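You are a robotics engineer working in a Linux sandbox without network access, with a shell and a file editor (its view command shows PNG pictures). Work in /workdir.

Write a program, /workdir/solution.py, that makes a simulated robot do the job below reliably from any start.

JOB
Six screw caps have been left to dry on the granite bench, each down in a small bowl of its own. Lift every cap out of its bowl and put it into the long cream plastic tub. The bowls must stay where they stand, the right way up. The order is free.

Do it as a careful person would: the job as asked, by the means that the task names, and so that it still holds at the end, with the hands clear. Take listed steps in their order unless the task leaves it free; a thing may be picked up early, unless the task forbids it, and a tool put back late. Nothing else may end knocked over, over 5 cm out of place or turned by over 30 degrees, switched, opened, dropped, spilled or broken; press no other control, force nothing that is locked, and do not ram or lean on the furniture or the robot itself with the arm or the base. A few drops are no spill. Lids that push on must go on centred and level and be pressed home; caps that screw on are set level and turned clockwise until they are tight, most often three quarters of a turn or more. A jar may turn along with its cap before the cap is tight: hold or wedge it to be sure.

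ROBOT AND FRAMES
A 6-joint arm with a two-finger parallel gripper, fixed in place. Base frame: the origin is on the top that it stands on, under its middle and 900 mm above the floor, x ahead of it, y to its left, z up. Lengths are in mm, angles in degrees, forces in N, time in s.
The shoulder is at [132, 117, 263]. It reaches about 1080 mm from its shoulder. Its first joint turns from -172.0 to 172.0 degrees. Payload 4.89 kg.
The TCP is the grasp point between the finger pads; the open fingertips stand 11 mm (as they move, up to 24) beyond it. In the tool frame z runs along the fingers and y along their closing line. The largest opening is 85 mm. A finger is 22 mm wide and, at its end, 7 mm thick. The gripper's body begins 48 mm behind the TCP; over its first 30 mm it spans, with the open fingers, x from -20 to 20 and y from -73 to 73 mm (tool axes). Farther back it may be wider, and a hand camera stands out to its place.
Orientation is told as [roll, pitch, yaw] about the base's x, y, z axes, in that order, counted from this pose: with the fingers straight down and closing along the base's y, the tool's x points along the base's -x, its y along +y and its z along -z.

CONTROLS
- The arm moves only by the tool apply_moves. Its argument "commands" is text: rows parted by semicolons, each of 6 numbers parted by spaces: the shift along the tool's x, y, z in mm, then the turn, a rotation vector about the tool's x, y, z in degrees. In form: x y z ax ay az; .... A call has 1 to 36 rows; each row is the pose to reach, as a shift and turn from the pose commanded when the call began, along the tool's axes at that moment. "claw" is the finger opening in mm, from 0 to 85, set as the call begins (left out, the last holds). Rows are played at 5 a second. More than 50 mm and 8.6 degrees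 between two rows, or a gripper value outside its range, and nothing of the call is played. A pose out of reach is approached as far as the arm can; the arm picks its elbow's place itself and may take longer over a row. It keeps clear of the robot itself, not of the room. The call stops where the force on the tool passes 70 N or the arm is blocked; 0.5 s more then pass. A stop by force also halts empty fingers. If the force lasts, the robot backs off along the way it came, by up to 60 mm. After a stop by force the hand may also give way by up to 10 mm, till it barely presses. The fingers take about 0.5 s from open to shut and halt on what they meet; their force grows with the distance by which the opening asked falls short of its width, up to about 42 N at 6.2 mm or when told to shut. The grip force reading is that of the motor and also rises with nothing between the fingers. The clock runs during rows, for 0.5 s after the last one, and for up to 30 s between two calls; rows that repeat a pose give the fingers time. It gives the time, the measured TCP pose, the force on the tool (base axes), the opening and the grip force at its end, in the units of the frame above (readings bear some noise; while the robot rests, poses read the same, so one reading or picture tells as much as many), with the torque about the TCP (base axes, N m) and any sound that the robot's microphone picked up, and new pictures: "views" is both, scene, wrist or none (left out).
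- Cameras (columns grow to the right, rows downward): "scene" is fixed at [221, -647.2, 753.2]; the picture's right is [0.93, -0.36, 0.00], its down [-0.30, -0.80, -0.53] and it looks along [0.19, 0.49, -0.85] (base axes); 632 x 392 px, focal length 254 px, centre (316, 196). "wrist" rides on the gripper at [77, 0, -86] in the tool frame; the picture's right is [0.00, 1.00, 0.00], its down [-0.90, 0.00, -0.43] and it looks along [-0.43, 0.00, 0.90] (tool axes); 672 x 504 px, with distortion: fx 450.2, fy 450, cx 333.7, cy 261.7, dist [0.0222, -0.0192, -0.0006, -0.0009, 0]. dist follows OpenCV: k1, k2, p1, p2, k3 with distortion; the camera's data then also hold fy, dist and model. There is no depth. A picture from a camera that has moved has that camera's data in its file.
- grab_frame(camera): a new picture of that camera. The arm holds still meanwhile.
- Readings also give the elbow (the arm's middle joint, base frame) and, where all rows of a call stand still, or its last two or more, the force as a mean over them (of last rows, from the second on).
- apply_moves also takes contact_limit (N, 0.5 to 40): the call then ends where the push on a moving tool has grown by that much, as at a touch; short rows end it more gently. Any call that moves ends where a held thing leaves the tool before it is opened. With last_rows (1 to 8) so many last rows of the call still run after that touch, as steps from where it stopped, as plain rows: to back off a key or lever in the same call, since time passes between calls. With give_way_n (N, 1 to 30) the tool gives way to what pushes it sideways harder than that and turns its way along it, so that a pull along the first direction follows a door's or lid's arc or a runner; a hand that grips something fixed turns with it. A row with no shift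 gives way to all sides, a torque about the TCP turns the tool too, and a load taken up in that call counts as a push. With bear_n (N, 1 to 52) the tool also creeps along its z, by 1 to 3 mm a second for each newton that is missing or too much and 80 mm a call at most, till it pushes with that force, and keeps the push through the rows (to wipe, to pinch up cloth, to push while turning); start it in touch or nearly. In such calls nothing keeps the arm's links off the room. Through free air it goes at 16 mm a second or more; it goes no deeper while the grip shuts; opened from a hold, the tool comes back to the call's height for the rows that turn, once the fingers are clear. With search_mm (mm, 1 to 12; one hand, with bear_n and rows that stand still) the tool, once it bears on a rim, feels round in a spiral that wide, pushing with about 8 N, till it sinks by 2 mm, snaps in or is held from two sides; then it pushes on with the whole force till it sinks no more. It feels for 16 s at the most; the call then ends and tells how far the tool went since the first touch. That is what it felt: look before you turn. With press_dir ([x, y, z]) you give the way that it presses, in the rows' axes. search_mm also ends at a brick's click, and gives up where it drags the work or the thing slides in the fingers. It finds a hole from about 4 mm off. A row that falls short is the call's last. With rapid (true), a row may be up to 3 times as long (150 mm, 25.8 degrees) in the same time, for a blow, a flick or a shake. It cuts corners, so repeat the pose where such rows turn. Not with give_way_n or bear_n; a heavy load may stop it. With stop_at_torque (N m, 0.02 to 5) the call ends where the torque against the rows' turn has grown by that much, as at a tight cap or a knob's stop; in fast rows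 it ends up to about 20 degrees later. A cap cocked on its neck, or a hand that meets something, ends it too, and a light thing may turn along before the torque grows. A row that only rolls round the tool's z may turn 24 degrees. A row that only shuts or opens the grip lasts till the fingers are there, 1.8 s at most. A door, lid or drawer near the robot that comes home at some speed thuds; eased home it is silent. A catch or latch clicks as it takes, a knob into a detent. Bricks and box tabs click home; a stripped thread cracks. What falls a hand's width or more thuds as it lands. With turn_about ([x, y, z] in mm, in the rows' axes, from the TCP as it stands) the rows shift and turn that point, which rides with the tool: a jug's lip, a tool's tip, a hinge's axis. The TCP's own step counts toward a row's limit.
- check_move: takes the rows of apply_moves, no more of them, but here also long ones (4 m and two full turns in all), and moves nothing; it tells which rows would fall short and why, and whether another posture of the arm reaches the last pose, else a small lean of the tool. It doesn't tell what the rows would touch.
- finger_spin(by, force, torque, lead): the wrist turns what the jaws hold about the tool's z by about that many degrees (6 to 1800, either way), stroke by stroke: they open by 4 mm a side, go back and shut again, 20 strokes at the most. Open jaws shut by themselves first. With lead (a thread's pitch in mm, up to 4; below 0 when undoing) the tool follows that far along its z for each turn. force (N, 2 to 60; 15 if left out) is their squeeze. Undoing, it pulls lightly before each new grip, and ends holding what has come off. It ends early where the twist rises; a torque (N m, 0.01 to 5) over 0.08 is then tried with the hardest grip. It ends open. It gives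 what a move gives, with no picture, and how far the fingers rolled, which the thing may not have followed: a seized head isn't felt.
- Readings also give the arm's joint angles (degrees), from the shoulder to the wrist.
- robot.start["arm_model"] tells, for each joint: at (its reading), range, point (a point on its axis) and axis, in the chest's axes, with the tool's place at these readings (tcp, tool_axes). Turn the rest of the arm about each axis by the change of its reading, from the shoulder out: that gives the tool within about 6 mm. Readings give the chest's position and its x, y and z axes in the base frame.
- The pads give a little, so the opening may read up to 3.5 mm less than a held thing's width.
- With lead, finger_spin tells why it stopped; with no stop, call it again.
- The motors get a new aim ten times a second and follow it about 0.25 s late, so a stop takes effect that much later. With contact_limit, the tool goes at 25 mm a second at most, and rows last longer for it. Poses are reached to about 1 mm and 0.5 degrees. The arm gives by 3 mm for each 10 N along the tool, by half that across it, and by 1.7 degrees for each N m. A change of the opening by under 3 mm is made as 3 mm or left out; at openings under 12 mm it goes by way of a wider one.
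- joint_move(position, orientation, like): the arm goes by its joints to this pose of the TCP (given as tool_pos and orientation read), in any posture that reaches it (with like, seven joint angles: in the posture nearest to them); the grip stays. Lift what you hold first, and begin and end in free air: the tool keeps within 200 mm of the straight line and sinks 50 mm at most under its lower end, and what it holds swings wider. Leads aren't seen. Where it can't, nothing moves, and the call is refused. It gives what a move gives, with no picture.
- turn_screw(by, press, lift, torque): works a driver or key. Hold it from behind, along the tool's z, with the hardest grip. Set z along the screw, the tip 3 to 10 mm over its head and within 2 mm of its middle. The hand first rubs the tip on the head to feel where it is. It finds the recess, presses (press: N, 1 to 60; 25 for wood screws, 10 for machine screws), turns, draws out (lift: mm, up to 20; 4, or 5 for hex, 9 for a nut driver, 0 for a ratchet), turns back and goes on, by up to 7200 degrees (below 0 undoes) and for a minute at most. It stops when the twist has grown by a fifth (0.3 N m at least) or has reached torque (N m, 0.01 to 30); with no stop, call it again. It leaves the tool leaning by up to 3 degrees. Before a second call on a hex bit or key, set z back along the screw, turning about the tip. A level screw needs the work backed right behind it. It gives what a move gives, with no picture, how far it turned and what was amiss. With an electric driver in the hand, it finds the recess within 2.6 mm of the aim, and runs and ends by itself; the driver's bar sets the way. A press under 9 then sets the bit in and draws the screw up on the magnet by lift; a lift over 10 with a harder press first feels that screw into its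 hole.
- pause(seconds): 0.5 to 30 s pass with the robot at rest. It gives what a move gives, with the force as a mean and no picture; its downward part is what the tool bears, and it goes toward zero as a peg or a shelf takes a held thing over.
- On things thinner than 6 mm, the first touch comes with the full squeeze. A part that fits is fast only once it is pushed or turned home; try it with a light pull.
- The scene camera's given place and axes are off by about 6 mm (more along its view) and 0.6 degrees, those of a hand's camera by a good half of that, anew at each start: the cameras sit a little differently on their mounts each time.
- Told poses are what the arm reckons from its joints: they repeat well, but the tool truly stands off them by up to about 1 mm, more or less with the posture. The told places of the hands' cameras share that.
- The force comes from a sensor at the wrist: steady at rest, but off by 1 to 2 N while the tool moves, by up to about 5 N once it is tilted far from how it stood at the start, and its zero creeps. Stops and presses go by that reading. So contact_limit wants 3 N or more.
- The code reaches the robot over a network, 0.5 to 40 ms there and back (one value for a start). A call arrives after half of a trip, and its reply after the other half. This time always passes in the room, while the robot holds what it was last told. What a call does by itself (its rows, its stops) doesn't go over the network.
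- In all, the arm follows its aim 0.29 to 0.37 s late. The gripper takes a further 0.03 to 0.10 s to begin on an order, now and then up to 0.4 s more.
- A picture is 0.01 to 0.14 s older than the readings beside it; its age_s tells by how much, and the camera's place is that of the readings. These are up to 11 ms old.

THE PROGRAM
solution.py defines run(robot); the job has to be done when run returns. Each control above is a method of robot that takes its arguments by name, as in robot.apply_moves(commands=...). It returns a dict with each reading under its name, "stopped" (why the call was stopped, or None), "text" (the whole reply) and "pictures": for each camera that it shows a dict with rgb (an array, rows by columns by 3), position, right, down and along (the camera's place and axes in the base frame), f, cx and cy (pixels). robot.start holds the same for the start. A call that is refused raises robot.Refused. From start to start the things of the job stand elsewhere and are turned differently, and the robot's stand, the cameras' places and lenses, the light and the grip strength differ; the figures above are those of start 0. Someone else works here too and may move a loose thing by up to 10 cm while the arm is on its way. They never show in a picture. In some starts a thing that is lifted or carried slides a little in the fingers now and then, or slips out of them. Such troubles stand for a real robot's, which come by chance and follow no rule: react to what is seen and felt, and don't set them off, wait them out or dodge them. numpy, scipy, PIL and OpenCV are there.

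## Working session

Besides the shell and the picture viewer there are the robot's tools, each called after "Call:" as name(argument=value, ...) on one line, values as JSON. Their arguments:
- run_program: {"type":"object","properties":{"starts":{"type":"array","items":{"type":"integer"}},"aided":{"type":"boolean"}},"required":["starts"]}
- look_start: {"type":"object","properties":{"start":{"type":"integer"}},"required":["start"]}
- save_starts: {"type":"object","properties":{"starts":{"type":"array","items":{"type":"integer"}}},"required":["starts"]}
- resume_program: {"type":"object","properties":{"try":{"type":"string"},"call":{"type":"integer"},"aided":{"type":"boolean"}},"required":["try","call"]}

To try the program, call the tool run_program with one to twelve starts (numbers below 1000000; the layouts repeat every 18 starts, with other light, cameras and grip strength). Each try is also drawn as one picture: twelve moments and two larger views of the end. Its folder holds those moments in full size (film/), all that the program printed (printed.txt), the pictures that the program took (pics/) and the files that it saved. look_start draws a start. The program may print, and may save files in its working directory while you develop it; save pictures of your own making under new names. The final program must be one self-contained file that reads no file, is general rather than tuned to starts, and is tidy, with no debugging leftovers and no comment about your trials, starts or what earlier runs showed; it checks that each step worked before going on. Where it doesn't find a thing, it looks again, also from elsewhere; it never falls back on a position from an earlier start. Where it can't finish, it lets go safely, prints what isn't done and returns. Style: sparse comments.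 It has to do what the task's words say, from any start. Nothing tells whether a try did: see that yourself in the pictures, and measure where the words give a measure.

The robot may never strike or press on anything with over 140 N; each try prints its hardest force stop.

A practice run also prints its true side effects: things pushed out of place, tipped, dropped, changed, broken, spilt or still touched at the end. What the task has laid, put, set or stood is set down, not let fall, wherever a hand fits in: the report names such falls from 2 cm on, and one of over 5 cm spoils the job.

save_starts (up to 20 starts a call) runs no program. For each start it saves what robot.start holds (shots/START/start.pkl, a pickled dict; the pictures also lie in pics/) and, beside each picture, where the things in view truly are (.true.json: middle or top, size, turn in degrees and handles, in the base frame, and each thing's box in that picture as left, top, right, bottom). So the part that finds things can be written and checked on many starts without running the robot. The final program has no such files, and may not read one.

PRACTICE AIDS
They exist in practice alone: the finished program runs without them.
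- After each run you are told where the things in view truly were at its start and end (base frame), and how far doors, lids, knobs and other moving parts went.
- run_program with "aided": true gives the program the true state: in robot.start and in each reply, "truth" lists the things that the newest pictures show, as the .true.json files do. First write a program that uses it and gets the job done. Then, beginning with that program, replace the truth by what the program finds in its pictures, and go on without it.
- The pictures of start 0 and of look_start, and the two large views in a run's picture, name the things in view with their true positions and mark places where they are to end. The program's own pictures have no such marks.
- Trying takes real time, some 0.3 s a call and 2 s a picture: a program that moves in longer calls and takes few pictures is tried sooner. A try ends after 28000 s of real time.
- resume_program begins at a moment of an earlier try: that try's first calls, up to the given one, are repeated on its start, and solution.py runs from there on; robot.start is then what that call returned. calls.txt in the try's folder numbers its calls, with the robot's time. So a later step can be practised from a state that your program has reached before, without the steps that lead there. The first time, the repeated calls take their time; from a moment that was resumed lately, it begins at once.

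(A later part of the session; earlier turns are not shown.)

Call:
run_program(starts=[1], aided=true)

```text
start 1: the program ran to its end; ended at 228 s after 84 calls; force stops 0; side effects: none; picture: runs/003_start1/film.png
truly, at the start (base frame, mm): strawberry jam jar lid middle [380.0, 45.0, 15.0], turned 0.0 degrees; food tub middle [847.0, -80.0, 30.0], turned 3.0 degrees; peanut butter jar lid middle [520.0, 45.0, 15.0], turned 0.0 degrees; sweetener bottle cap middle [380.0, -90.0, 15.0], turned 0.0 degrees; honey bottle cap middle [520.0, -90.0, 15.0], turned 0.0 degrees; soy sauce bottle cap middle [660.0, -90.0, 15.0], turned 0.0 degrees; fabric softener bottle cap middle [660.0, 45.0, 15.0], turned 0.0 degrees; potato ricer ram middle [480.0, -450.0, 241.0], slid to -0.0 (shut 0.0, open 83.0); oiling dauber middle [360.0, -310.0, 33.0], turned 0.0 degrees; glass middle [270.0, -270.0, 55.0], turned 0.0 degrees; bowl middle [470.0, -240.0, 27.0], turned 0.0 degrees; oil dish middle [350.0, -390.0, 18.0], turned 0.0 degrees; bowl middle [380.0, -90.0, 24.0], turned 0.0 degrees; bowl middle [520.0, -90.0, 24.0], turned 0.0 degrees; boiled potato middle [653.0, -226.0, 25.0], turned 3.0 degrees; boiled potato middle [667.0, -268.0, 24.0], turned -2.0 degrees
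truly, at the end (base frame, mm): strawberry jam jar lid middle [380.0, 45.0, 15.0], turned 0.0 degrees; food tub middle [846.0, -80.0, 30.0], turned 4.0 degrees; peanut butter jar lid middle [520.0, 45.0, 15.0], turned 0.0 degrees; sweetener bottle cap middle [380.0, -90.0, 15.0], turned 0.0 degrees; honey bottle cap middle [520.0, -90.0, 15.0], turned 0.0 degrees; soy sauce bottle cap middle [660.0, -90.0, 15.0], turned 0.0 degrees; fabric softener bottle cap middle [660.0, 45.0, 15.0], turned 0.0 degrees; bowl middle [380.0, -90.0, 24.0], turned 0.0 degrees; bowl middle [380.0, 45.0, 26.0], turned 0.0 degrees; bowl middle [520.0, -90.0, 24.0], turned 0.0 degrees; bowl middle [470.0, -240.0, 27.0], turned 0.0 degrees; bowl middle [520.0, 45.0, 26.0], turned 0.0 degrees; glass middle [270.0, -270.0, 55.0], turned 0.0 degrees; oiling dauber middle [360.0, -310.0, 33.0], turned 0.0 degrees; bowl middle [660.0, -90.0, 26.0], turned 0.0 degrees; boiled potato middle [653.0, -226.0, 25.0], turned 3.0 degrees
truly, parts that move: potato ricer ram slides from 0 (shut) to 83 (open) mm: -0 at the start, -0 to -0 on the way, -0 at the end
ong as the tool got
44 [847.2, -80.6, 25.9] [0.0, 0.0, 3.1] F[-0.2, 0.0, 0.5] w44.4 g0.0 stopped in row 35: the force on the tool changed by as much as was asked; the commanded pose now lies on the row's line, as far along as the tool got
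{'name': 'strawberry jam jar lid', 'centre': [380.0, 45.0, 15.0], 'size': [58.0, 57.0, 15.0], 'yaw': 0.0, 'tilt': 0, 'foot_top_z': [7.0, 22.0]}
80 [380.3, 45.1, 50.4] [0.3, -0.1, 0.2] F[-0.3, -0.5, 0.1] w80.0 g0.1 stopped in row 28: the force on the tool changed by as much as was asked; the commanded pose now lies on the row's line, as far along as the tool got
74 [380.1, 44.8, 42.5] [-0.4, 0.0, 0.1] F[-0.7, 0.0, 0.2] w74.4 g0.1 stopped in row 4: the force on the tool changed by as much as was asked; the commanded pose now lies on the row's line, as far along as the tool got
70 [379.8, 44.8, 37.2] [0.0, 0.3, 0.1] F[-0.7, 0.1, -0.3] w70.4 g0.1 stopped in row 9: the force on the tool changed by as much as was asked; the commanded pose now lies on the row's line, as far along as the tool got
66 [380.3, 44.5, 34.8] [0.0, 0.1, 0.2] F[-0.5, 0.4, 0.8] w66.4 g0.0 stopped in row 13: the force on the tool changed by as much as was asked; the commanded pose now lies on the row's line, as far along as the tool got
63 [380.2, 44.8, 34.6] [0.3, 0.0, 0.3] F[-0.1, 0.2, 0.9] w63.6 g0.1 stopped in row 15: the force on the tool changed by as much as was asked; the commanded pose now lies on the row's line, as far along as the tool got
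{'name': 'sweetener bottle cap', 'centre': [380.0, -90.0, 15.0], 'size': [36.0, 36.0, 16.0], 'yaw': 0.0, 'tilt': 0, 'foot_top_z': [7.0, 23.0]}
60 [380.5, -90.2, 35.7] [0.3, -0.1, -0.1] F[-0.8, 0.3, 0.2] w60.4 g0.0 stopped in row 13: the force on the tool changed by as much as was asked; the commanded pose now lies on the row's line, as far along as the tool got
52 [380.2, -90.5, 34.9] [0.3, 0.1, 0.3] F[-0.5, 0.5, 1.2] w52.8 g0.0 stopped in row 14: the force on the tool changed by as much as was asked; the commanded pose now lies on the row's line, as far along as the tool got
46 [380.3, -90.4, 33.7] [-0.2, -0.1, -0.2] F[-0.6, 1.5, 1.2] w46.4 g0.0 stopped in row 17: the force on the tool changed by as much as was asked; the commanded pose now lies on the row's line, as far along as the tool got
42 [380.2, -90.1, 32.8] [0.1, -0.4, 0.2] F[-1.0, 0.7, 0.7] w41.6 g0.0 stopped in row 17: the force on the tool changed by as much as was asked; the commanded pose now lies on the row's line, as far along as the tool got
```

```bash
cd /workdir; cut -c1-90 runs/003_start1/printed.txt; tail -3 runs/003_start1/calls.txt | cut -c1-300
```

```text
tub across
85 [847.0, -80.2, 33.4] [-0.2, -0.2, 3.0] F[-0.9, -0.2, 1.5] w84.8 g0.0 stopped in row 17:
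78 [847.4, -80.3, 33.5] [-0.1, -0.1, 3.0] F[-0.8, -0.3, 0.7] w77.6 g0.1 stopped in row 17:
72 [847.3, -79.6, 34.3] [0.0, 0.3, 3.1] F[-0.5, -0.1, 0.6] w72.4 g0.6 stopped in row 15: t
66 [847.6, -80.8, 34.3] [-0.3, -0.5, 2.7] F[-0.6, 0.1, 0.2] w66.4 g0.0 stopped in row 16: 
61 [847.0, -79.8, 34.2] [0.1, 0.0, 3.1] F[-0.8, -0.7, 0.4] w61.2 g0.1 stopped in row 14: t
56 [847.0, -81.3, 34.1] [-0.3, 0.0, 3.0] F[-0.8, 0.5, 1.2] w56.4 g0.4 stopped in row 25: t
44 [847.2, -80.6, 25.9] [0.0, 0.0, 3.1] F[-0.2, 0.0, 0.5] w44.4 g0.0 stopped in row 35: th
{'name': 'strawberry jam jar lid', 'centre': [380.0, 45.0, 15.0], 'size': [58.0, 57.0, 15.
80 [380.3, 45.1, 50.4] [0.3, -0.1, 0.2] F[-0.3, -0.5, 0.1] w80.0 g0.1 stopped in row 28: t
74 [380.1, 44.8, 42.5] [-0.4, 0.0, 0.1] F[-0.7, 0.0, 0.2] w74.4 g0.1 stopped in row 4: the
70 [379.8, 44.8, 37.2] [0.0, 0.3, 0.1] F[-0.7, 0.1, -0.3] w70.4 g0.1 stopped in row 9: the
66 [380.3, 44.5, 34.8] [0.0, 0.1, 0.2] F[-0.5, 0.4, 0.8] w66.4 g0.0 stopped in row 13: the
63 [380.2, 44.8, 34.6] [0.3, 0.0, 0.3] F[-0.1, 0.2, 0.9] w63.6 g0.1 stopped in row 15: the
{'name': 'sweetener bottle cap', 'centre': [380.0, -90.0, 15.0], 'size': [36.0, 36.0, 16.0
60 [380.5, -90.2, 35.7] [0.3, -0.1, -0.1] F[-0.8, 0.3, 0.2] w60.4 g0.0 stopped in row 13: 
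52 [380.2, -90.5, 34.9] [0.3, 0.1, 0.3] F[-0.5, 0.5, 1.2] w52.8 g0.0 stopped in row 14: th
46 [380.3, -90.4, 33.7] [-0.2, -0.1, -0.2] F[-0.6, 1.5, 1.2] w46.4 g0.0 stopped in row 17:
42 [380.2, -90.1, 32.8] [0.1, -0.4, 0.2] F[-1.0, 0.7, 0.7] w41.6 g0.0 stopped in row 17: t
82 225.4 s apply_moves
83 226.4 s apply_moves
84 227.7 s apply_moves
```

```bash
cd /workdir; cat > dev.py <<'EOF'
import json, cv2, numpy as np, pickle, glob
def load(path):
    d = json.load(open(path[:-4] + '.json'))
    d = {k: (np.array(v, float) if isinstance(v, list) else v) for k, v in d.items()}
    d['rgb'] = cv2.imread(path)[:, :, ::-1].copy()
    return d
def proj(p, P):
    R = np.array([p['right'], p['down'], p['along']]); q = (P - p['position']) @ R.T
    x, y = q[..., 0] / q[..., 2], q[..., 1] / q[..., 2]
    if p.get('dist') is not None:
        k1, k2, p1, p2, k3 = p['dist']; r = x * x + y * y; f = 1 + k1 * r + k2 * r * r + k3 * r ** 3
        x, y = x * f + 2 * p1 * x * y + p2 * (r + 2 * x * x), y * f + p1 * (r + 2 * y * y) + 2 * p2 * x * y
    return np.stack([p['f'] * x + p['cx'], p.get('fy', p['f']) * y + p['cy']], -1)
def rect(p, c, yaw, z, hx, hy, s):
    X, Y = np.meshgrid(np.arange(-hx, hx, s), np.arange(-hy, hy, s)); a = np.radians(yaw)
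    P = np.stack([c[0] + X * np.cos(a) - Y * np.sin(a), c[1] + X * np.sin(a) + Y * np.cos(a), 0 * X + z], -1)
    return cv2.remap(p['rgb'], proj(p, P).astype(np.float32), None, cv2.INTER_CUBIC)
EOF
python3 -c "
from dev import *
out=[]
for n in ('014','016'):
  p=load(f'runs/002_start0/pics/{n}_wrist.png'); row=[]
  for z in (60,3):
    im=rect(p,(680,-704),100,z,120,80,0.25)
    im=np.clip((im.astype(float)-90)*2.2,0,255).astype(np.uint8)
    for x in range(-100,101,10): cv2.line(im,(480+4*x,315),(480+4*x,325+10*(x%50==0)),(255,0,0),1)
    for y in range(-60,61,10): cv2.line(im,(475,320+4*y),(485+10*(y%50==0),320+4*y),(255,0,0),1)
    row.append(im)
  out.append(np.hstack(row))
cv2.imwrite('v/a.png',np.vstack(out)[:,:,::-1])
"
```

```text
(no output)
```

View /workdir/v/a.png

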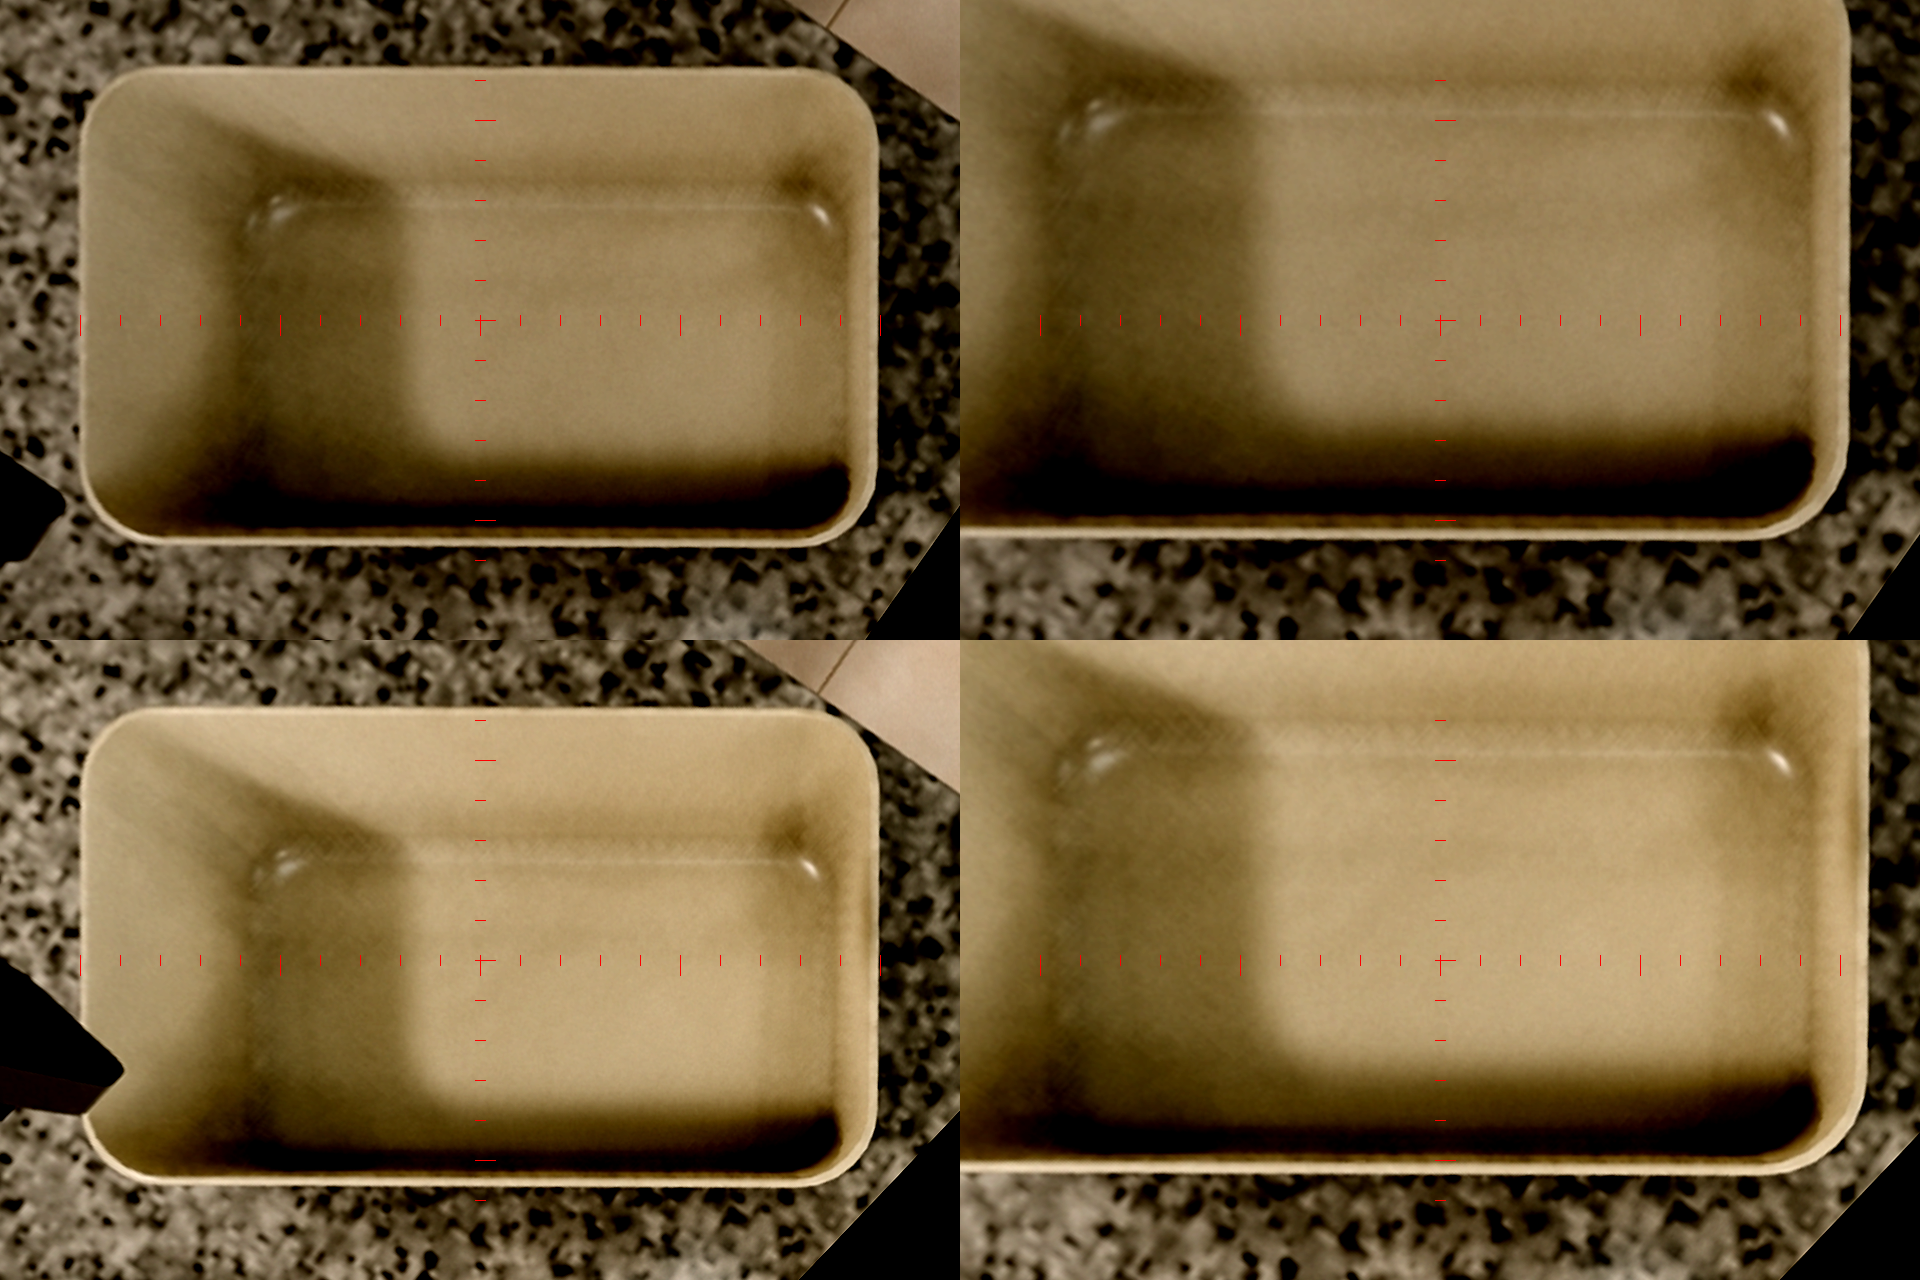

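```bash
cd /workdir; python3 -c "
from dev import *
rows=[]
for z in (0,30,100):
  row=[]
  for f in ('shots/13/pics/000_scene.png','shots/16/pics/000_scene.png','shots/10/pics/000_scene.png'):
    p=load(f); im=rect(p,(100,-100),0,z,320,280,1.0)
    im=(255*(im/255.)**0.6).astype(np.uint8)
    for x in range(-200,401,100): cv2.line(im,(x+220,0),(x+220,560),(255,0,0) if x else (0,255,0),1)
    for y in range(-300,200,100): cv2.line(im,(0,y+380),(640,y+380),(255,0,0) if y else (0,255,0),1)
    row.append(im)
  rows.append(np.hstack(row))
cv2.imwrite('v/a.png',np.vstack(rows[1:])[:,:,::-1])
"
```

```text
(no output)
```

View /workdir/v/a.png

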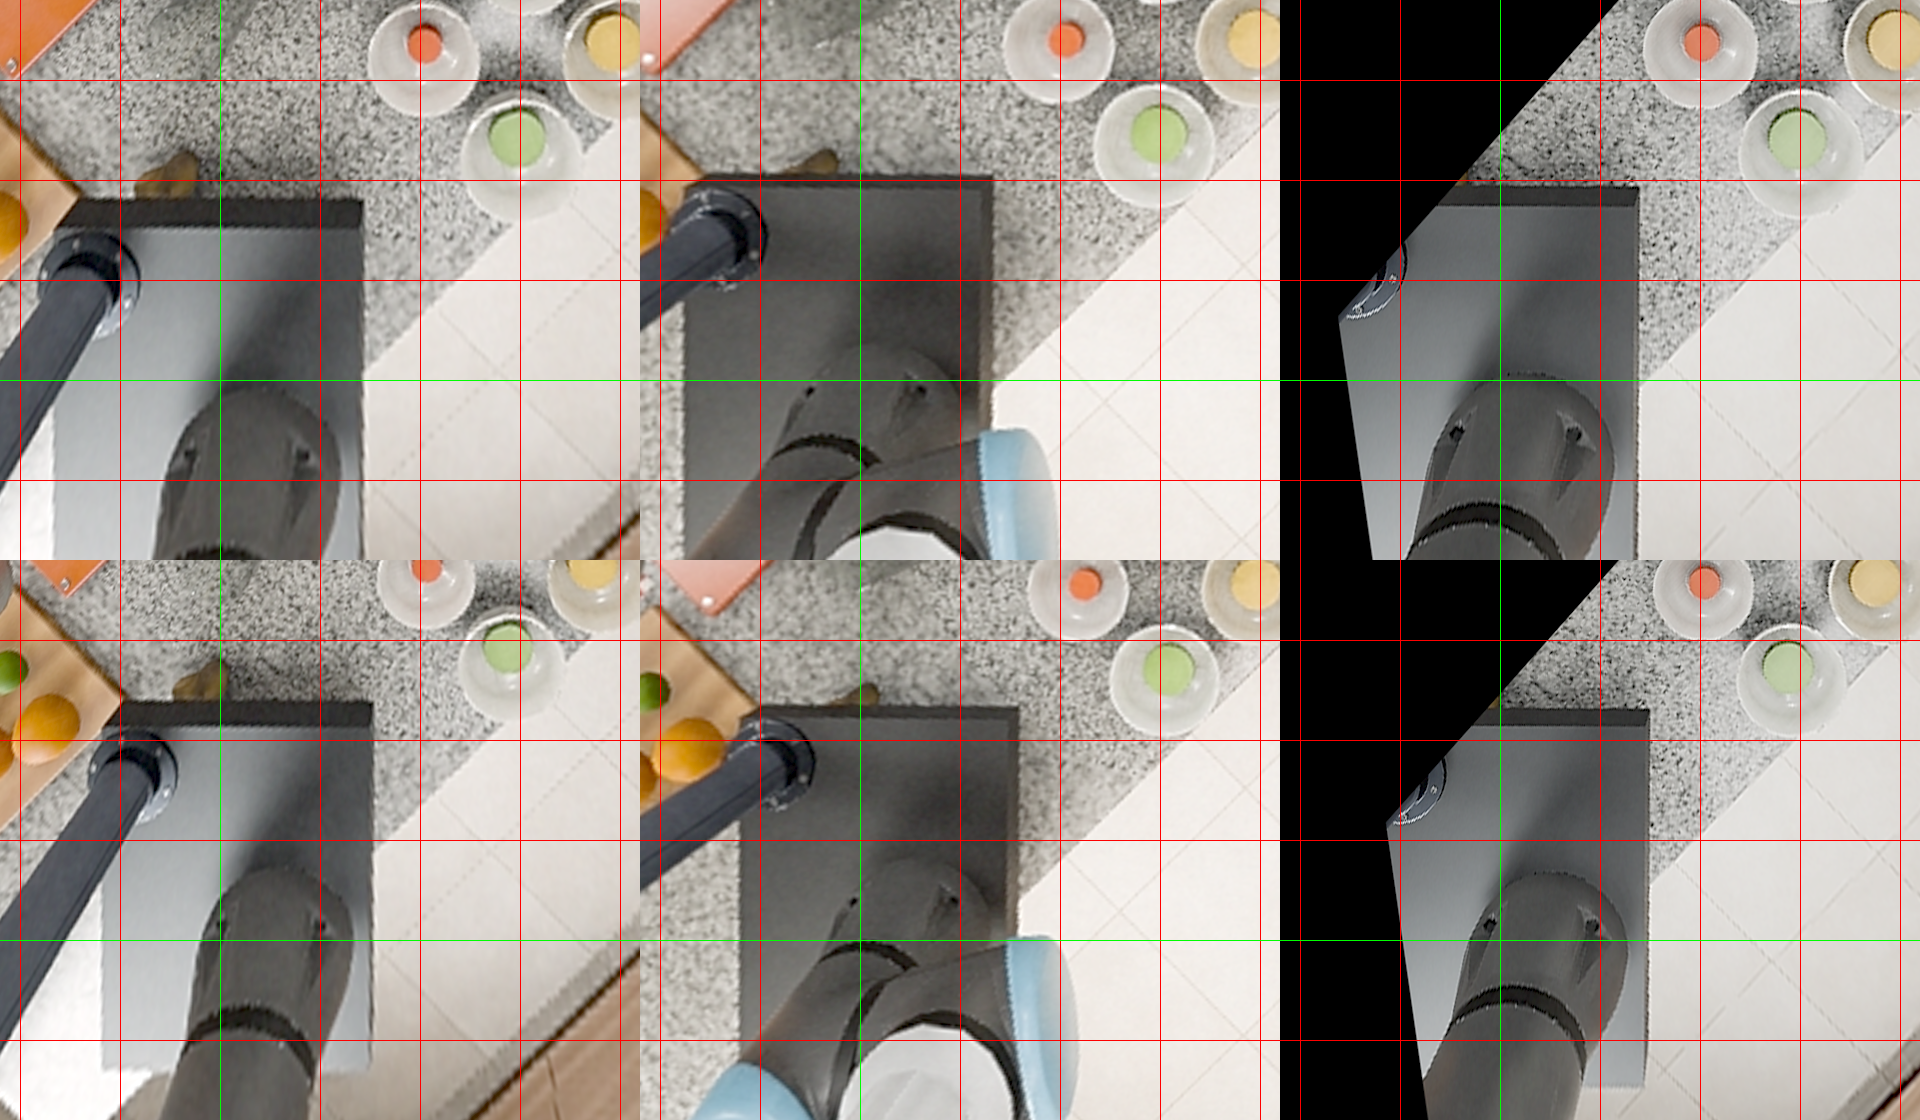

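```bash
cd /workdir; mkdir -p parts; cat > parts/head.py <<'EOF'
"""Lift six screw caps out of their bowls and set them down in the long cream tub."""
from dataclasses import dataclass

import cv2
import numpy as np
from scipy.optimize import least_squares
from scipy.spatial.transform import Rotation

# Sizes in mm; the bench top is z = 0.
CAP_COUNTS = {29.0: 2, 18.0: 4}
CAP_HEIGHT = 15.5
BOWL_FLOOR, BOWL_RADIUS, BOWL_RIM = 7.0, 60.0, 52.0
TUB_HALF, TUB_CORNER, TUB_RIM, TUB_FLOOR = np.array([100.0, 60.0]), 18.0, 60.0, 3.0
STAND_HALF = np.array([150.0, 215.0])
LOOK_Z, CARRY_Z = 120.0, 115.0
DOWN = np.diag([-1.0, 1.0, -1.0])


def wrap(angle):
    return (angle + 180.0) % 360.0 - 180.0


def heading(yaw):
    return np.stack([np.cos(np.radians(yaw)), np.sin(np.radians(yaw))], -1)


def turned(xy, yaw):
    c, s = np.cos(np.radians(yaw)), np.sin(np.radians(yaw))
    return np.stack([c * xy[..., 0] - s * xy[..., 1], s * xy[..., 0] + c * xy[..., 1]], -1)


def at_height(xy, z):
    xy = np.asarray(xy, float)
    return np.concatenate([xy, np.broadcast_to(z, xy.shape[:-1])[..., None]], -1)


def norm(v):
    return np.linalg.norm(v, axis=-1)


def box_distance(xy, half, corner=0.0):
    """Signed distance to a rounded rectangle about the origin."""
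    q = np.abs(xy) - half + corner
    return norm(np.maximum(q, 0)) + np.minimum(q.max(-1), 0) - corner


def tool_axes(yaw, pitch=0.0):
    angles = np.stack(np.broadcast_arrays(pitch, yaw), -1)
    return Rotation.from_euler("yz", angles, degrees=True).as_matrix() @ DOWN


def tip_length(opening):
    """How far the fingertips stand beyond the TCP; the finger links swing on an arc."""
    return np.sqrt(57.1 ** 2 - (opening / 2 - 4.9) ** 2) - 32.0


def hand_outline(opening):
    """Points on the outside of the fingers and the camera, in tool axes from between the tips."""
    back = np.array([0, 10, 19, 28, 34, 37.5, 39.5, 41.5, 43.5, 46, 50, 56, 64, 76])
    out = np.interp(back, [10, 19, 37.5, 46, 50], [7, 14.5, 14.5, 29, 31.5]) + opening / 2
    side = np.interp(back, [38, 46, 56, 64], [11, 14, 14, 20])
    fingers = [np.stack([i * side, j * out, -back], -1) for i in (-1, 1) for j in (-1, 1)]
    camera = [[x, y, z - tip_length(opening)] for x, z in ((60, -88), (95, -74)) for y in (-22, 0, 22)]
    return np.vstack(fingers + [camera])


@dataclass
class Tub:
    xy: np.ndarray
    yaw: float

    def local(self, xy):
        return turned(xy - self.xy, -self.yaw)

    def world(self, uv):
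        return turned(uv, self.yaw) + self.xy

    def distance(self, xy):
        return box_distance(self.local(xy), TUB_HALF, TUB_CORNER)


@dataclass
class Cap:
    xy: np.ndarray
    radius: float
    top: float
    colour: np.ndarray = None
    score: float = 0.0

EOF
cat > parts/arm.py <<'EOF'

class Arm:
    """Keeps the commanded pose, from which the rows of a move are counted."""

    def __init__(self, robot):
        self.robot = robot
        self.reply = robot.start
        self.pos, self.axes = self.measured()
        model = robot.start["arm_model"]
        points = np.array(model["point"]) + robot.start["chest position"]
        across = np.array(model["axis"][1])
        links = np.diff(points, axis=0)
        links = norm(links - np.outer(links @ across, across))
        self.base = points[0]
        self.offset = (points[5] - points[0]) @ across
        self.span = links[2] + links[3]
        self.wrist = links[5] / np.sqrt(2)
        self.hand = norm(points[5] - robot.start["tool_pos"] - np.array(model["axis"][5]) *
                         ((points[5] - robot.start["tool_pos"]) @ np.array(model["axis"][5])))

    def measured(self):
        turn = Rotation.from_euler("xyz", self.reply["orientation"], degrees=True)
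        return np.array(self.reply["tool_pos"], float), turn.as_matrix() @ DOWN

    @property
    def width(self):
        return self.reply["gripper_width"]

    def bearing(self, xy):
        d = xy - self.base[:2]
        return np.degrees(np.arctan2(d[..., 1], d[..., 0]))

    def reaches(self, pos, yaw, pitch=0.0):
        along = tool_axes(yaw, pitch)[..., 2]
        wrist = pos - self.hand * along - self.base
        swing = np.degrees(np.arctan2(wrist[..., 1], wrist[..., 0])
                           - np.arcsin(np.minimum(self.offset / norm(wrist[..., :2]), 1)))
        across = at_height(heading(swing + 90), 0.0)
        outward = np.cross(along, across)
        forearm_end = wrist - self.offset * across - self.wrist * outward / norm(outward)[..., None]
        return (norm(forearm_end) < self.span - 6) & (np.abs(wrap(yaw - swing)) < 165)

    def play(self, poses, **options):
        """Run through (position, axes) poses; gives the reason for a stop, or None."""
        rows = [np.r_[self.axes.T @ (p - self.pos), Rotation.from_matrix(self.axes.T @ r).as_rotvec(degrees=True)]
                for p, r in poses]
        text = ";".join(" ".join(f"{v:.3f}" for v in row) for row in rows)
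        self.reply = self.robot.apply_moves(commands=text, **options)
        pos, axes = self.measured()
        self.pos, self.axes = poses[-1]
        twist = Rotation.from_matrix(self.axes.T @ axes).as_rotvec()
        self.pos = self.pos + (pos - self.pos) * (1.0 if norm(pos - self.pos) > 2 else 0.2)
        self.axes = self.axes @ Rotation.from_rotvec(twist * (1.0 if norm(twist) > 0.02 else 0.1)).as_matrix()
        return self.reply["stopped"]

    def angles(self):
        _, pitch, yaw = Rotation.from_matrix(self.axes @ DOWN).as_euler("xyz", degrees=True)
        return yaw, pitch

    def move(self, pos, yaw=None, pitch=None, step=35.0, **options):
        """Straight move; the wrist turns the way round that its joint allows."""
        start, pos = self.pos, np.asarray(pos, float)
        yaw0, pitch0 = self.angles()
        yaw = yaw0 if yaw is None else yaw
        pitch = pitch0 if pitch is None else pitch
        middle0, middle1 = self.bearing(start[:2]) - 10, self.bearing(pos[:2]) - 10
        turn = wrap(yaw - middle1) - wrap(yaw0 - middle0) + wrap(middle1 - middle0)
        count = int(np.ceil(max(norm(pos - start) / step, np.hypot(turn, pitch - pitch0) / 7.5, 1)))
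        shares = np.arange(1, count + 1) / count
        if step > 10:
            shares = np.r_[0.3 / count, shares[:-1], 1 - 0.3 / count, 1, 1] if count > 1 else np.ones(2)
        poses = [(start + s * (pos - start), tool_axes(yaw0 + s * turn, pitch0 + s * (pitch - pitch0))) for s in shares]
        for i in range(0, len(poses), 20 if abs(turn) > 150 else 36):
            stop = self.play(poses[i:i + (20 if abs(turn) > 150 else 36)], **options)
            if stop:
                return stop
        return None

    def rise(self, z, **options):
        return self.move(at_height(self.pos[:2], max(z, self.pos[2])), **options)

    def lower(self, z, step):
        """Go down to z, or till the hand touches something."""
        return self.move(at_height(self.pos[:2], z), step=step, contact_limit=4)

    def grip(self, opening):
        return self.play([(self.pos, self.axes)] * 3, claw=float(opening))

EOF
cat > parts/plan.py <<'EOF'

def grip_height(radius):
    """How far above a cap's lower edge the fingertips hold it."""
    return 8.5 if radius > 20 else 7.0


class Spots:
    """The ways in which the hand can set a cap of one size down in the tub."""

    def __init__(self, arm, tub, radius):
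        self.radius = radius
        uv = np.stack(np.meshgrid(np.arange(-76, 77, 4.0), np.arange(-32, 33, 4.0)), -1).reshape(-1, 2)
        wall = -box_distance(uv, TUB_HALF - 7, TUB_CORNER - 5) - radius
        uv, wall = uv[wall >= 0], wall[wall >= 0]
        xy = tub.world(uv)
        outline = hand_outline(2 * radius + 5)
        options = []
        for closing in range(0, 180, 15):
            best = np.tile([np.inf, 0, 0, 0], (len(uv), 1))
            for yaw in (tub.yaw + closing - 90, tub.yaw + closing + 90):
                off_line = wrap(yaw - arm.bearing(tub.xy))
                for lean in (0, 5, 10, 15, 20, 27, 35, 45):
                    pitch = -lean if abs(off_line) < 90 else lean
                    axes = tool_axes(yaw, pitch)
                    tips = at_height(xy, TUB_FLOOR + grip_height(radius))
                    tcp = tips - tip_length(2 * radius) * axes[:, 2]
                    able = arm.reaches(tcp, yaw, pitch) & arm.reaches(tcp + [0, 0, 90], yaw, pitch) & (best[:, 0] > 0.4 * lean)
                    if not able.any():
                        continue
                    points = tips[able, None] + outline @ axes.T
                    room = -tub.distance(points[..., :2]) - 2.5 - 0.07 * (TUB_RIM - points[..., 2]).clip(0)
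                    below = (TUB_RIM + 1 - points[..., 2]).clip(0)
                    lift = (below * (room < 2)).max(1)
                    roomy = (below * (room < 5)).max(1)
                    cost = 2 * lift + 0.3 * roomy + 0.4 * lean + 0.01 * abs(off_line)
                    found = np.column_stack([cost, lift, np.full_like(cost, yaw), np.full_like(cost, pitch)])
                    best[able] = np.where((cost < best[able, 0])[:, None], found, best[able])
            best[:, 0] += 0.3 * (4 - wall).clip(0) ** 2
            options.append(np.column_stack([best, uv, np.full(len(uv), closing)]))
        options = np.vstack(options)
        options = options[(options[:, 0] < options[:, 0].min() + 40) & (options[:, 1] < 35)]
        self.cost, self.lift, self.yaw, self.pitch = options[:, :4].T
        self.uv, self.closing = options[:, 4:6], heading(options[:, 6])


def crowding(uv, closing, radius, other_uv, other_radius):
    """Cost of setting a cap down while another already lies in the tub."""
    du, dv = other_uv[..., 0] - uv[..., 0], other_uv[..., 1] - uv[..., 1]
    apart = np.hypot(du, dv)
    gap = apart - radius - other_radius
    along = (np.abs(du * closing[..., 0] + dv * closing[..., 1]) - radius - 9.5).clip(0)
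    aside = (np.abs(dv * closing[..., 0] - du * closing[..., 1]) - 11).clip(0)
    finger_gap = np.hypot(along, aside) - other_radius
    beside = np.interp(gap, [-40, -3, 1, 3, 6], [120, 70, 8, 2, 0]) + np.interp(finger_gap, [-20, -2, 1, 3, 6], [28, 20, 6, 2, 0])
    stacked = 30 + apart if other_radius > 20 else np.inf
    return np.where(apart < other_radius - 12, np.minimum(beside, stacked), beside)


def plan_packing(spots, lying, radii, held=None):
    """Order and spots for the caps still to come, by coordinate descent from random layouts."""
    rng = np.random.default_rng(0)
    fixed = {r: s.cost + sum(crowding(s.uv, s.closing, r, uv, other) for uv, other in lying) for r, s in spots.items()}
    best = (np.inf, None)
    for _ in range(25 * len(radii)):
        order = list(rng.permutation(radii))
        if held:
            order.insert(0, order.pop(order.index(held)))
        choice = [rng.integers(len(fixed[r])) for r in order]
        for _ in range(6):
            before = list(choice)
            for i in rng.permutation(len(order)):
                r, s = order[i], spots[order[i]]
                cost = fixed[r].copy()
                for j, (other, k) in enumerate(zip(order, choice)):
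                    if j < i:
                        cost += crowding(s.uv, s.closing, r, spots[other].uv[k], other)
                    elif j > i:
                        cost += crowding(spots[other].uv[k], spots[other].closing[k], other, s.uv, r)
                choice[i] = int(cost.argmin())
            if choice == before:
                break
        plan = list(zip(order, choice))
        total = sum(fixed[r][k] + sum(crowding(spots[r].uv[k], spots[r].closing[k], r, spots[o].uv[m], o) for o, m in plan[:i])
                    for i, (r, k) in enumerate(plan))
        if total < best[0]:
            best = (total, plan)
    return best

EOF
cat > t_plan.py <<'EOF'
import sys,time,pickle,json
exec(open('parts/head.py').read()+open('parts/arm.py').read()+open('parts/plan.py').read())
class R: pass
ims=[]
for i in map(int,sys.argv[1:]):
    r=R(); r.start=pickle.load(open(f'shots/{i}/start.pkl','rb')); arm=Arm(r)
    t=[t for t in json.load(open(f'shots/{i}/pics/000_scene.true.json'))['things'] if 'tub' in t['name']][0]
    tub=Tub(np.array(t['centre'][:2]),t['yaw'])
    t0=time.time(); spots={r:Spots(arm,tub,r) for r in CAP_COUNTS}; t1=time.time()
    tot,plan=plan_packing(spots,[],[29.,29.,18.,18.,18.,18.])
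    print(i,arm.base,round(arm.offset,1),round(arm.span,1),round(arm.wrist,1),round(arm.hand,1),[len(s.cost) for s in spots.values()],round(t1-t0,1),round(time.time()-t1,1),round(tot,1))
    im=np.full((300,460,3),255,np.uint8); P=lambda uv:(int(230+2*uv[0]),int(150+2*uv[1]))
    cv2.rectangle(im,P((-93,-53)),P((93,53)),(0,0,0))
    for n,(r,k) in enumerate(plan):
        s=spots[r]; print('   ',r,s.uv[k],'lift %.1f yaw %.0f pitch %.0f'%(s.lift[k],wrap(s.yaw[k]-arm.bearing(tub.xy)),s.pitch[k]))
        cv2.circle(im,P(s.uv[k]),int(2*r),(255,0,0)); cv2.putText(im,str(n),P(s.uv[k]),0,.6,(0,0,0))
        c=s.closing[k]; o=np.array([-c[1],c[0]])
        for sg in (-1,1): cv2.polylines(im,[np.array([P(s.uv[k]+sg*c*a+o*b) for a,b in((r+2.5,-11),(r+9.5,-11),(r+9.5,11),(r+2.5,11))])],True,(0,0,255))
    ims.append(im)
cv2.imwrite('v/a.png',np.hstack(ims))
EOF
python3 t_plan.py 1 0 3 2
```

```text
1 [6.010e+01 1.000e-01 2.628e+02] 134.0 817.1 100.0 241.8 [2532, 4760] 0.9 2.4 9.1
    18.0 [36. 32.] lift 0.0 yaw -81 pitch 0
    29.0 [-24.  20.] lift 0.0 yaw 84 pitch 0
    18.0 [-36. -32.] lift 0.0 yaw -81 pitch 0
    29.0 [ 24. -20.] lift 0.0 yaw -66 pitch 0
    18.0 [72.  0.] lift 0.0 yaw 9 pitch 0
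    18.0 [-72.   0.] lift 0.0 yaw 9 pitch 0
0 [6.000e+01 1.000e-01 2.629e+02] 134.0 817.0 100.0 242.1 [1769, 3463] 0.6 1.8 51.1
    18.0 [36. 32.] lift 0.0 yaw 59 pitch 0
    29.0 [ 20. -20.] lift 0.0 yaw 44 pitch -5
    18.0 [72.  0.] lift 0.0 yaw -31 pitch 0
    18.0 [-16.  24.] lift 0.0 yaw 59 pitch -15
    18.0 [-44.  -8.] lift 0.0 yaw -1 pitch -15
    29.0 [ 20. -20.] lift 0.0 yaw 44 pitch -5
3 [6.00e+01 1.00e-01 2.63e+02] 134.0 817.1 100.0 242.0 [412, 965] 0.3 0.7 180.2
    18.0 [20. 32.] lift 0.0 yaw 131 pitch 35
    18.0 [ 12. -20.] lift 5.3 yaw -124 pitch 35
    29.0 [60.  0.] lift 8.9 yaw 26 pitch -10
    18.0 [-56.   0.] lift 0.0 yaw 26 pitch -45
    29.0 [60.  0.] lift 8.9 yaw 26 pitch -10
    18.0 [-16.   8.] lift 0.1 yaw -169 pitch 27
2 [6.010e+01 1.000e-01 2.631e+02] 134.1 817.0 100.0 242.3 [1828, 3351] 0.6 1.9 52.4
    18.0 [ 24. -32.] lift 0.0 yaw 25 pitch -5
    18.0 [-28. -24.] lift 0.0 yaw 10 pitch 0
    29.0 [40. 20.] lift 0.0 yaw -5 pitch -15
    18.0 [-64.   0.] lift 0.0 yaw -65 pitch -5
    29.0 [40. 20.] lift 0.0 yaw -5 pitch -15
    18.0 [-32.  28.] lift 0.0 yaw 10 pitch -10
```

```bash
cd /workdir; cat > parts/aided.py <<'EOF'

def brief(r): return 't%s %s %s F%s w%s g%s %s %s' % (r['time_s'], r['tool_pos'], r['orientation'], r['force'], r['gripper_width'], r['grip_force'], r['stopped'], r.get('sound', ''))

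def run(robot):
    import pickle
    arm = Arm(robot); known = {}; log = []
    def note(r):
        for t in r.get('truth', []):
            if t['name'].endswith((' cap', ' lid', 'tub')) and 'size' in t:
                if t['name'] in known and norm(np.array(t['centre']) - known[t['name']]['centre']) > 2: print('   moved', t)
                known[t['name']] = t
        log.append(dict(pictures=r['pictures'], truth=r.get('truth'), known=dict(known), width=arm.width, pose=arm.measured()))
    def look(cam='wrist'):
        r = robot.grab_frame(camera=cam); note(r)
    def pick_yaw(xy):
        yaws = arm.bearing(xy) + np.array([0, 20, -20, 40, -40, 60, -60, 80, -80])
        room = box_distance(xy - 77 * heading(yaws), STAND_HALF)
        return yaws[room.clip(max=85).argmax()]
    note(robot.start)
    names = [n for n in known if 'tub' not in n and known[n]['size'][2] < 20]
    xy = lambda n: np.array(known[n]['centre'][:2])
    rad = lambda n: 29.0 if 'lid' in n else 18.0
    T = lambda: Tub(xy('food tub'), known['food tub']['yaw'])
    c = np.mean([xy(n) for n in names], 0)
    b = arm.bearing(c)
    arm.move(at_height(c - 60 * heading(b), 300)); arm.move(arm.pos, b); look(); look('scene')
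    def over_tub(z, back):
        tub = T(); b = arm.bearing(tub.xy)
        for pitch in range(0, -40, -5):
            p = at_height(tub.xy - back * heading(b), z)
            if arm.reaches(p, b, pitch): break
        return arm.move(p, b, pitch)
    over_tub(230, 110); look()
    todo = list(names); lying = []
    for attempt in range(10):
        todo = [n for n in names if T().distance(xy(n)) > 0]
        if not todo: break
        tub = T(); lying = [(tub.local(xy(n)), rad(n)) for n in names if n not in todo]
        spots = {r: Spots(arm, tub, r) for r in CAP_COUNTS}
        _, plan = plan_packing(spots, lying, [rad(n) for n in todo])
        n = min([n for n in todo if rad(n) == plan[0][0]], key=lambda n: norm(xy(n) - tub.xy)); r = rad(n)
        opening = 2 * r + (6 if r > 20 else 10)
        for k in range(3):
            p = xy(n); arm.move(at_height(p, LOOK_Z), pick_yaw(p), 0, claw=opening); look()
            if norm(p - xy(n)) < 3: break
        arm.move(at_height(xy(n), 80)); look()
        top = known[n]['foot_top_z'][1]
        arm.move(at_height(xy(n), top + 6 + tip_length(opening)), step=10, contact_limit=6); print(n, 'pre', brief(arm.reply))
        stop = arm.lower(top - CAP_HEIGHT + grip_height(r) + tip_length(2 * r) - (2 if r > 20 else 0), 1.0); print('down', brief(arm.reply))
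        if stop: arm.rise(arm.pos[2] + 0.5)
        z = arm.pos[2] - (top - CAP_HEIGHT)
        arm.grip(2 * r - 8); print('grip', brief(arm.reply))
        stop = arm.rise(CARRY_Z, step=20); print('up', brief(arm.reply)); look()
        if not stop:
            stop = over_tub(CARRY_Z + 25, 50); print('over', brief(arm.reply)); look()
        if stop or arm.width < 2 * r - 6:
            print('LOST'); arm.rise(220, claw=85); look(); look('scene'); continue
        tub = T(); lying = [(tub.local(xy(m)), rad(m)) for m in names if m not in todo]
        spots = {r: Spots(arm, tub, r) for r in CAP_COUNTS}
        tot, plan = plan_packing(spots, lying, [rad(n) for n in todo], r)
        s, k = spots[r], plan[0][1]
        print('spot', s.uv[k], s.lift[k], s.yaw[k], s.pitch[k], tot)
        along = tool_axes(s.yaw[k], s.pitch[k])[:, 2]
        goal = at_height(tub.world(s.uv[k]), TUB_FLOOR + CAP_HEIGHT / 2 + s.lift[k]) - along * (z - CAP_HEIGHT / 2)
        stop = arm.move(goal + [0, 0, 85], s.yaw[k], s.pitch[k]); print('above', brief(arm.reply)); look()
        stop = stop or arm.lower(goal[2] + 22, 5); print('in', brief(arm.reply))
        stop = stop or arm.lower(goal[2] - (3 if s.lift[k] == 0 else 0), 1); print('set', goal.round(1), brief(arm.reply))
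        arm.grip(2 * r + 5); print('open', brief(arm.reply))
        arm.rise(CARRY_Z + 15, step=20); look()
        print('at', T().local(xy(n)).round(), known[n])
    over_tub(200, 60); look()
    pickle.dump(log, open('log.pkl', 'wb'))
EOF
cat parts/{head,arm,plan,aided}.py > solution.py
```

```text
(no output)
```

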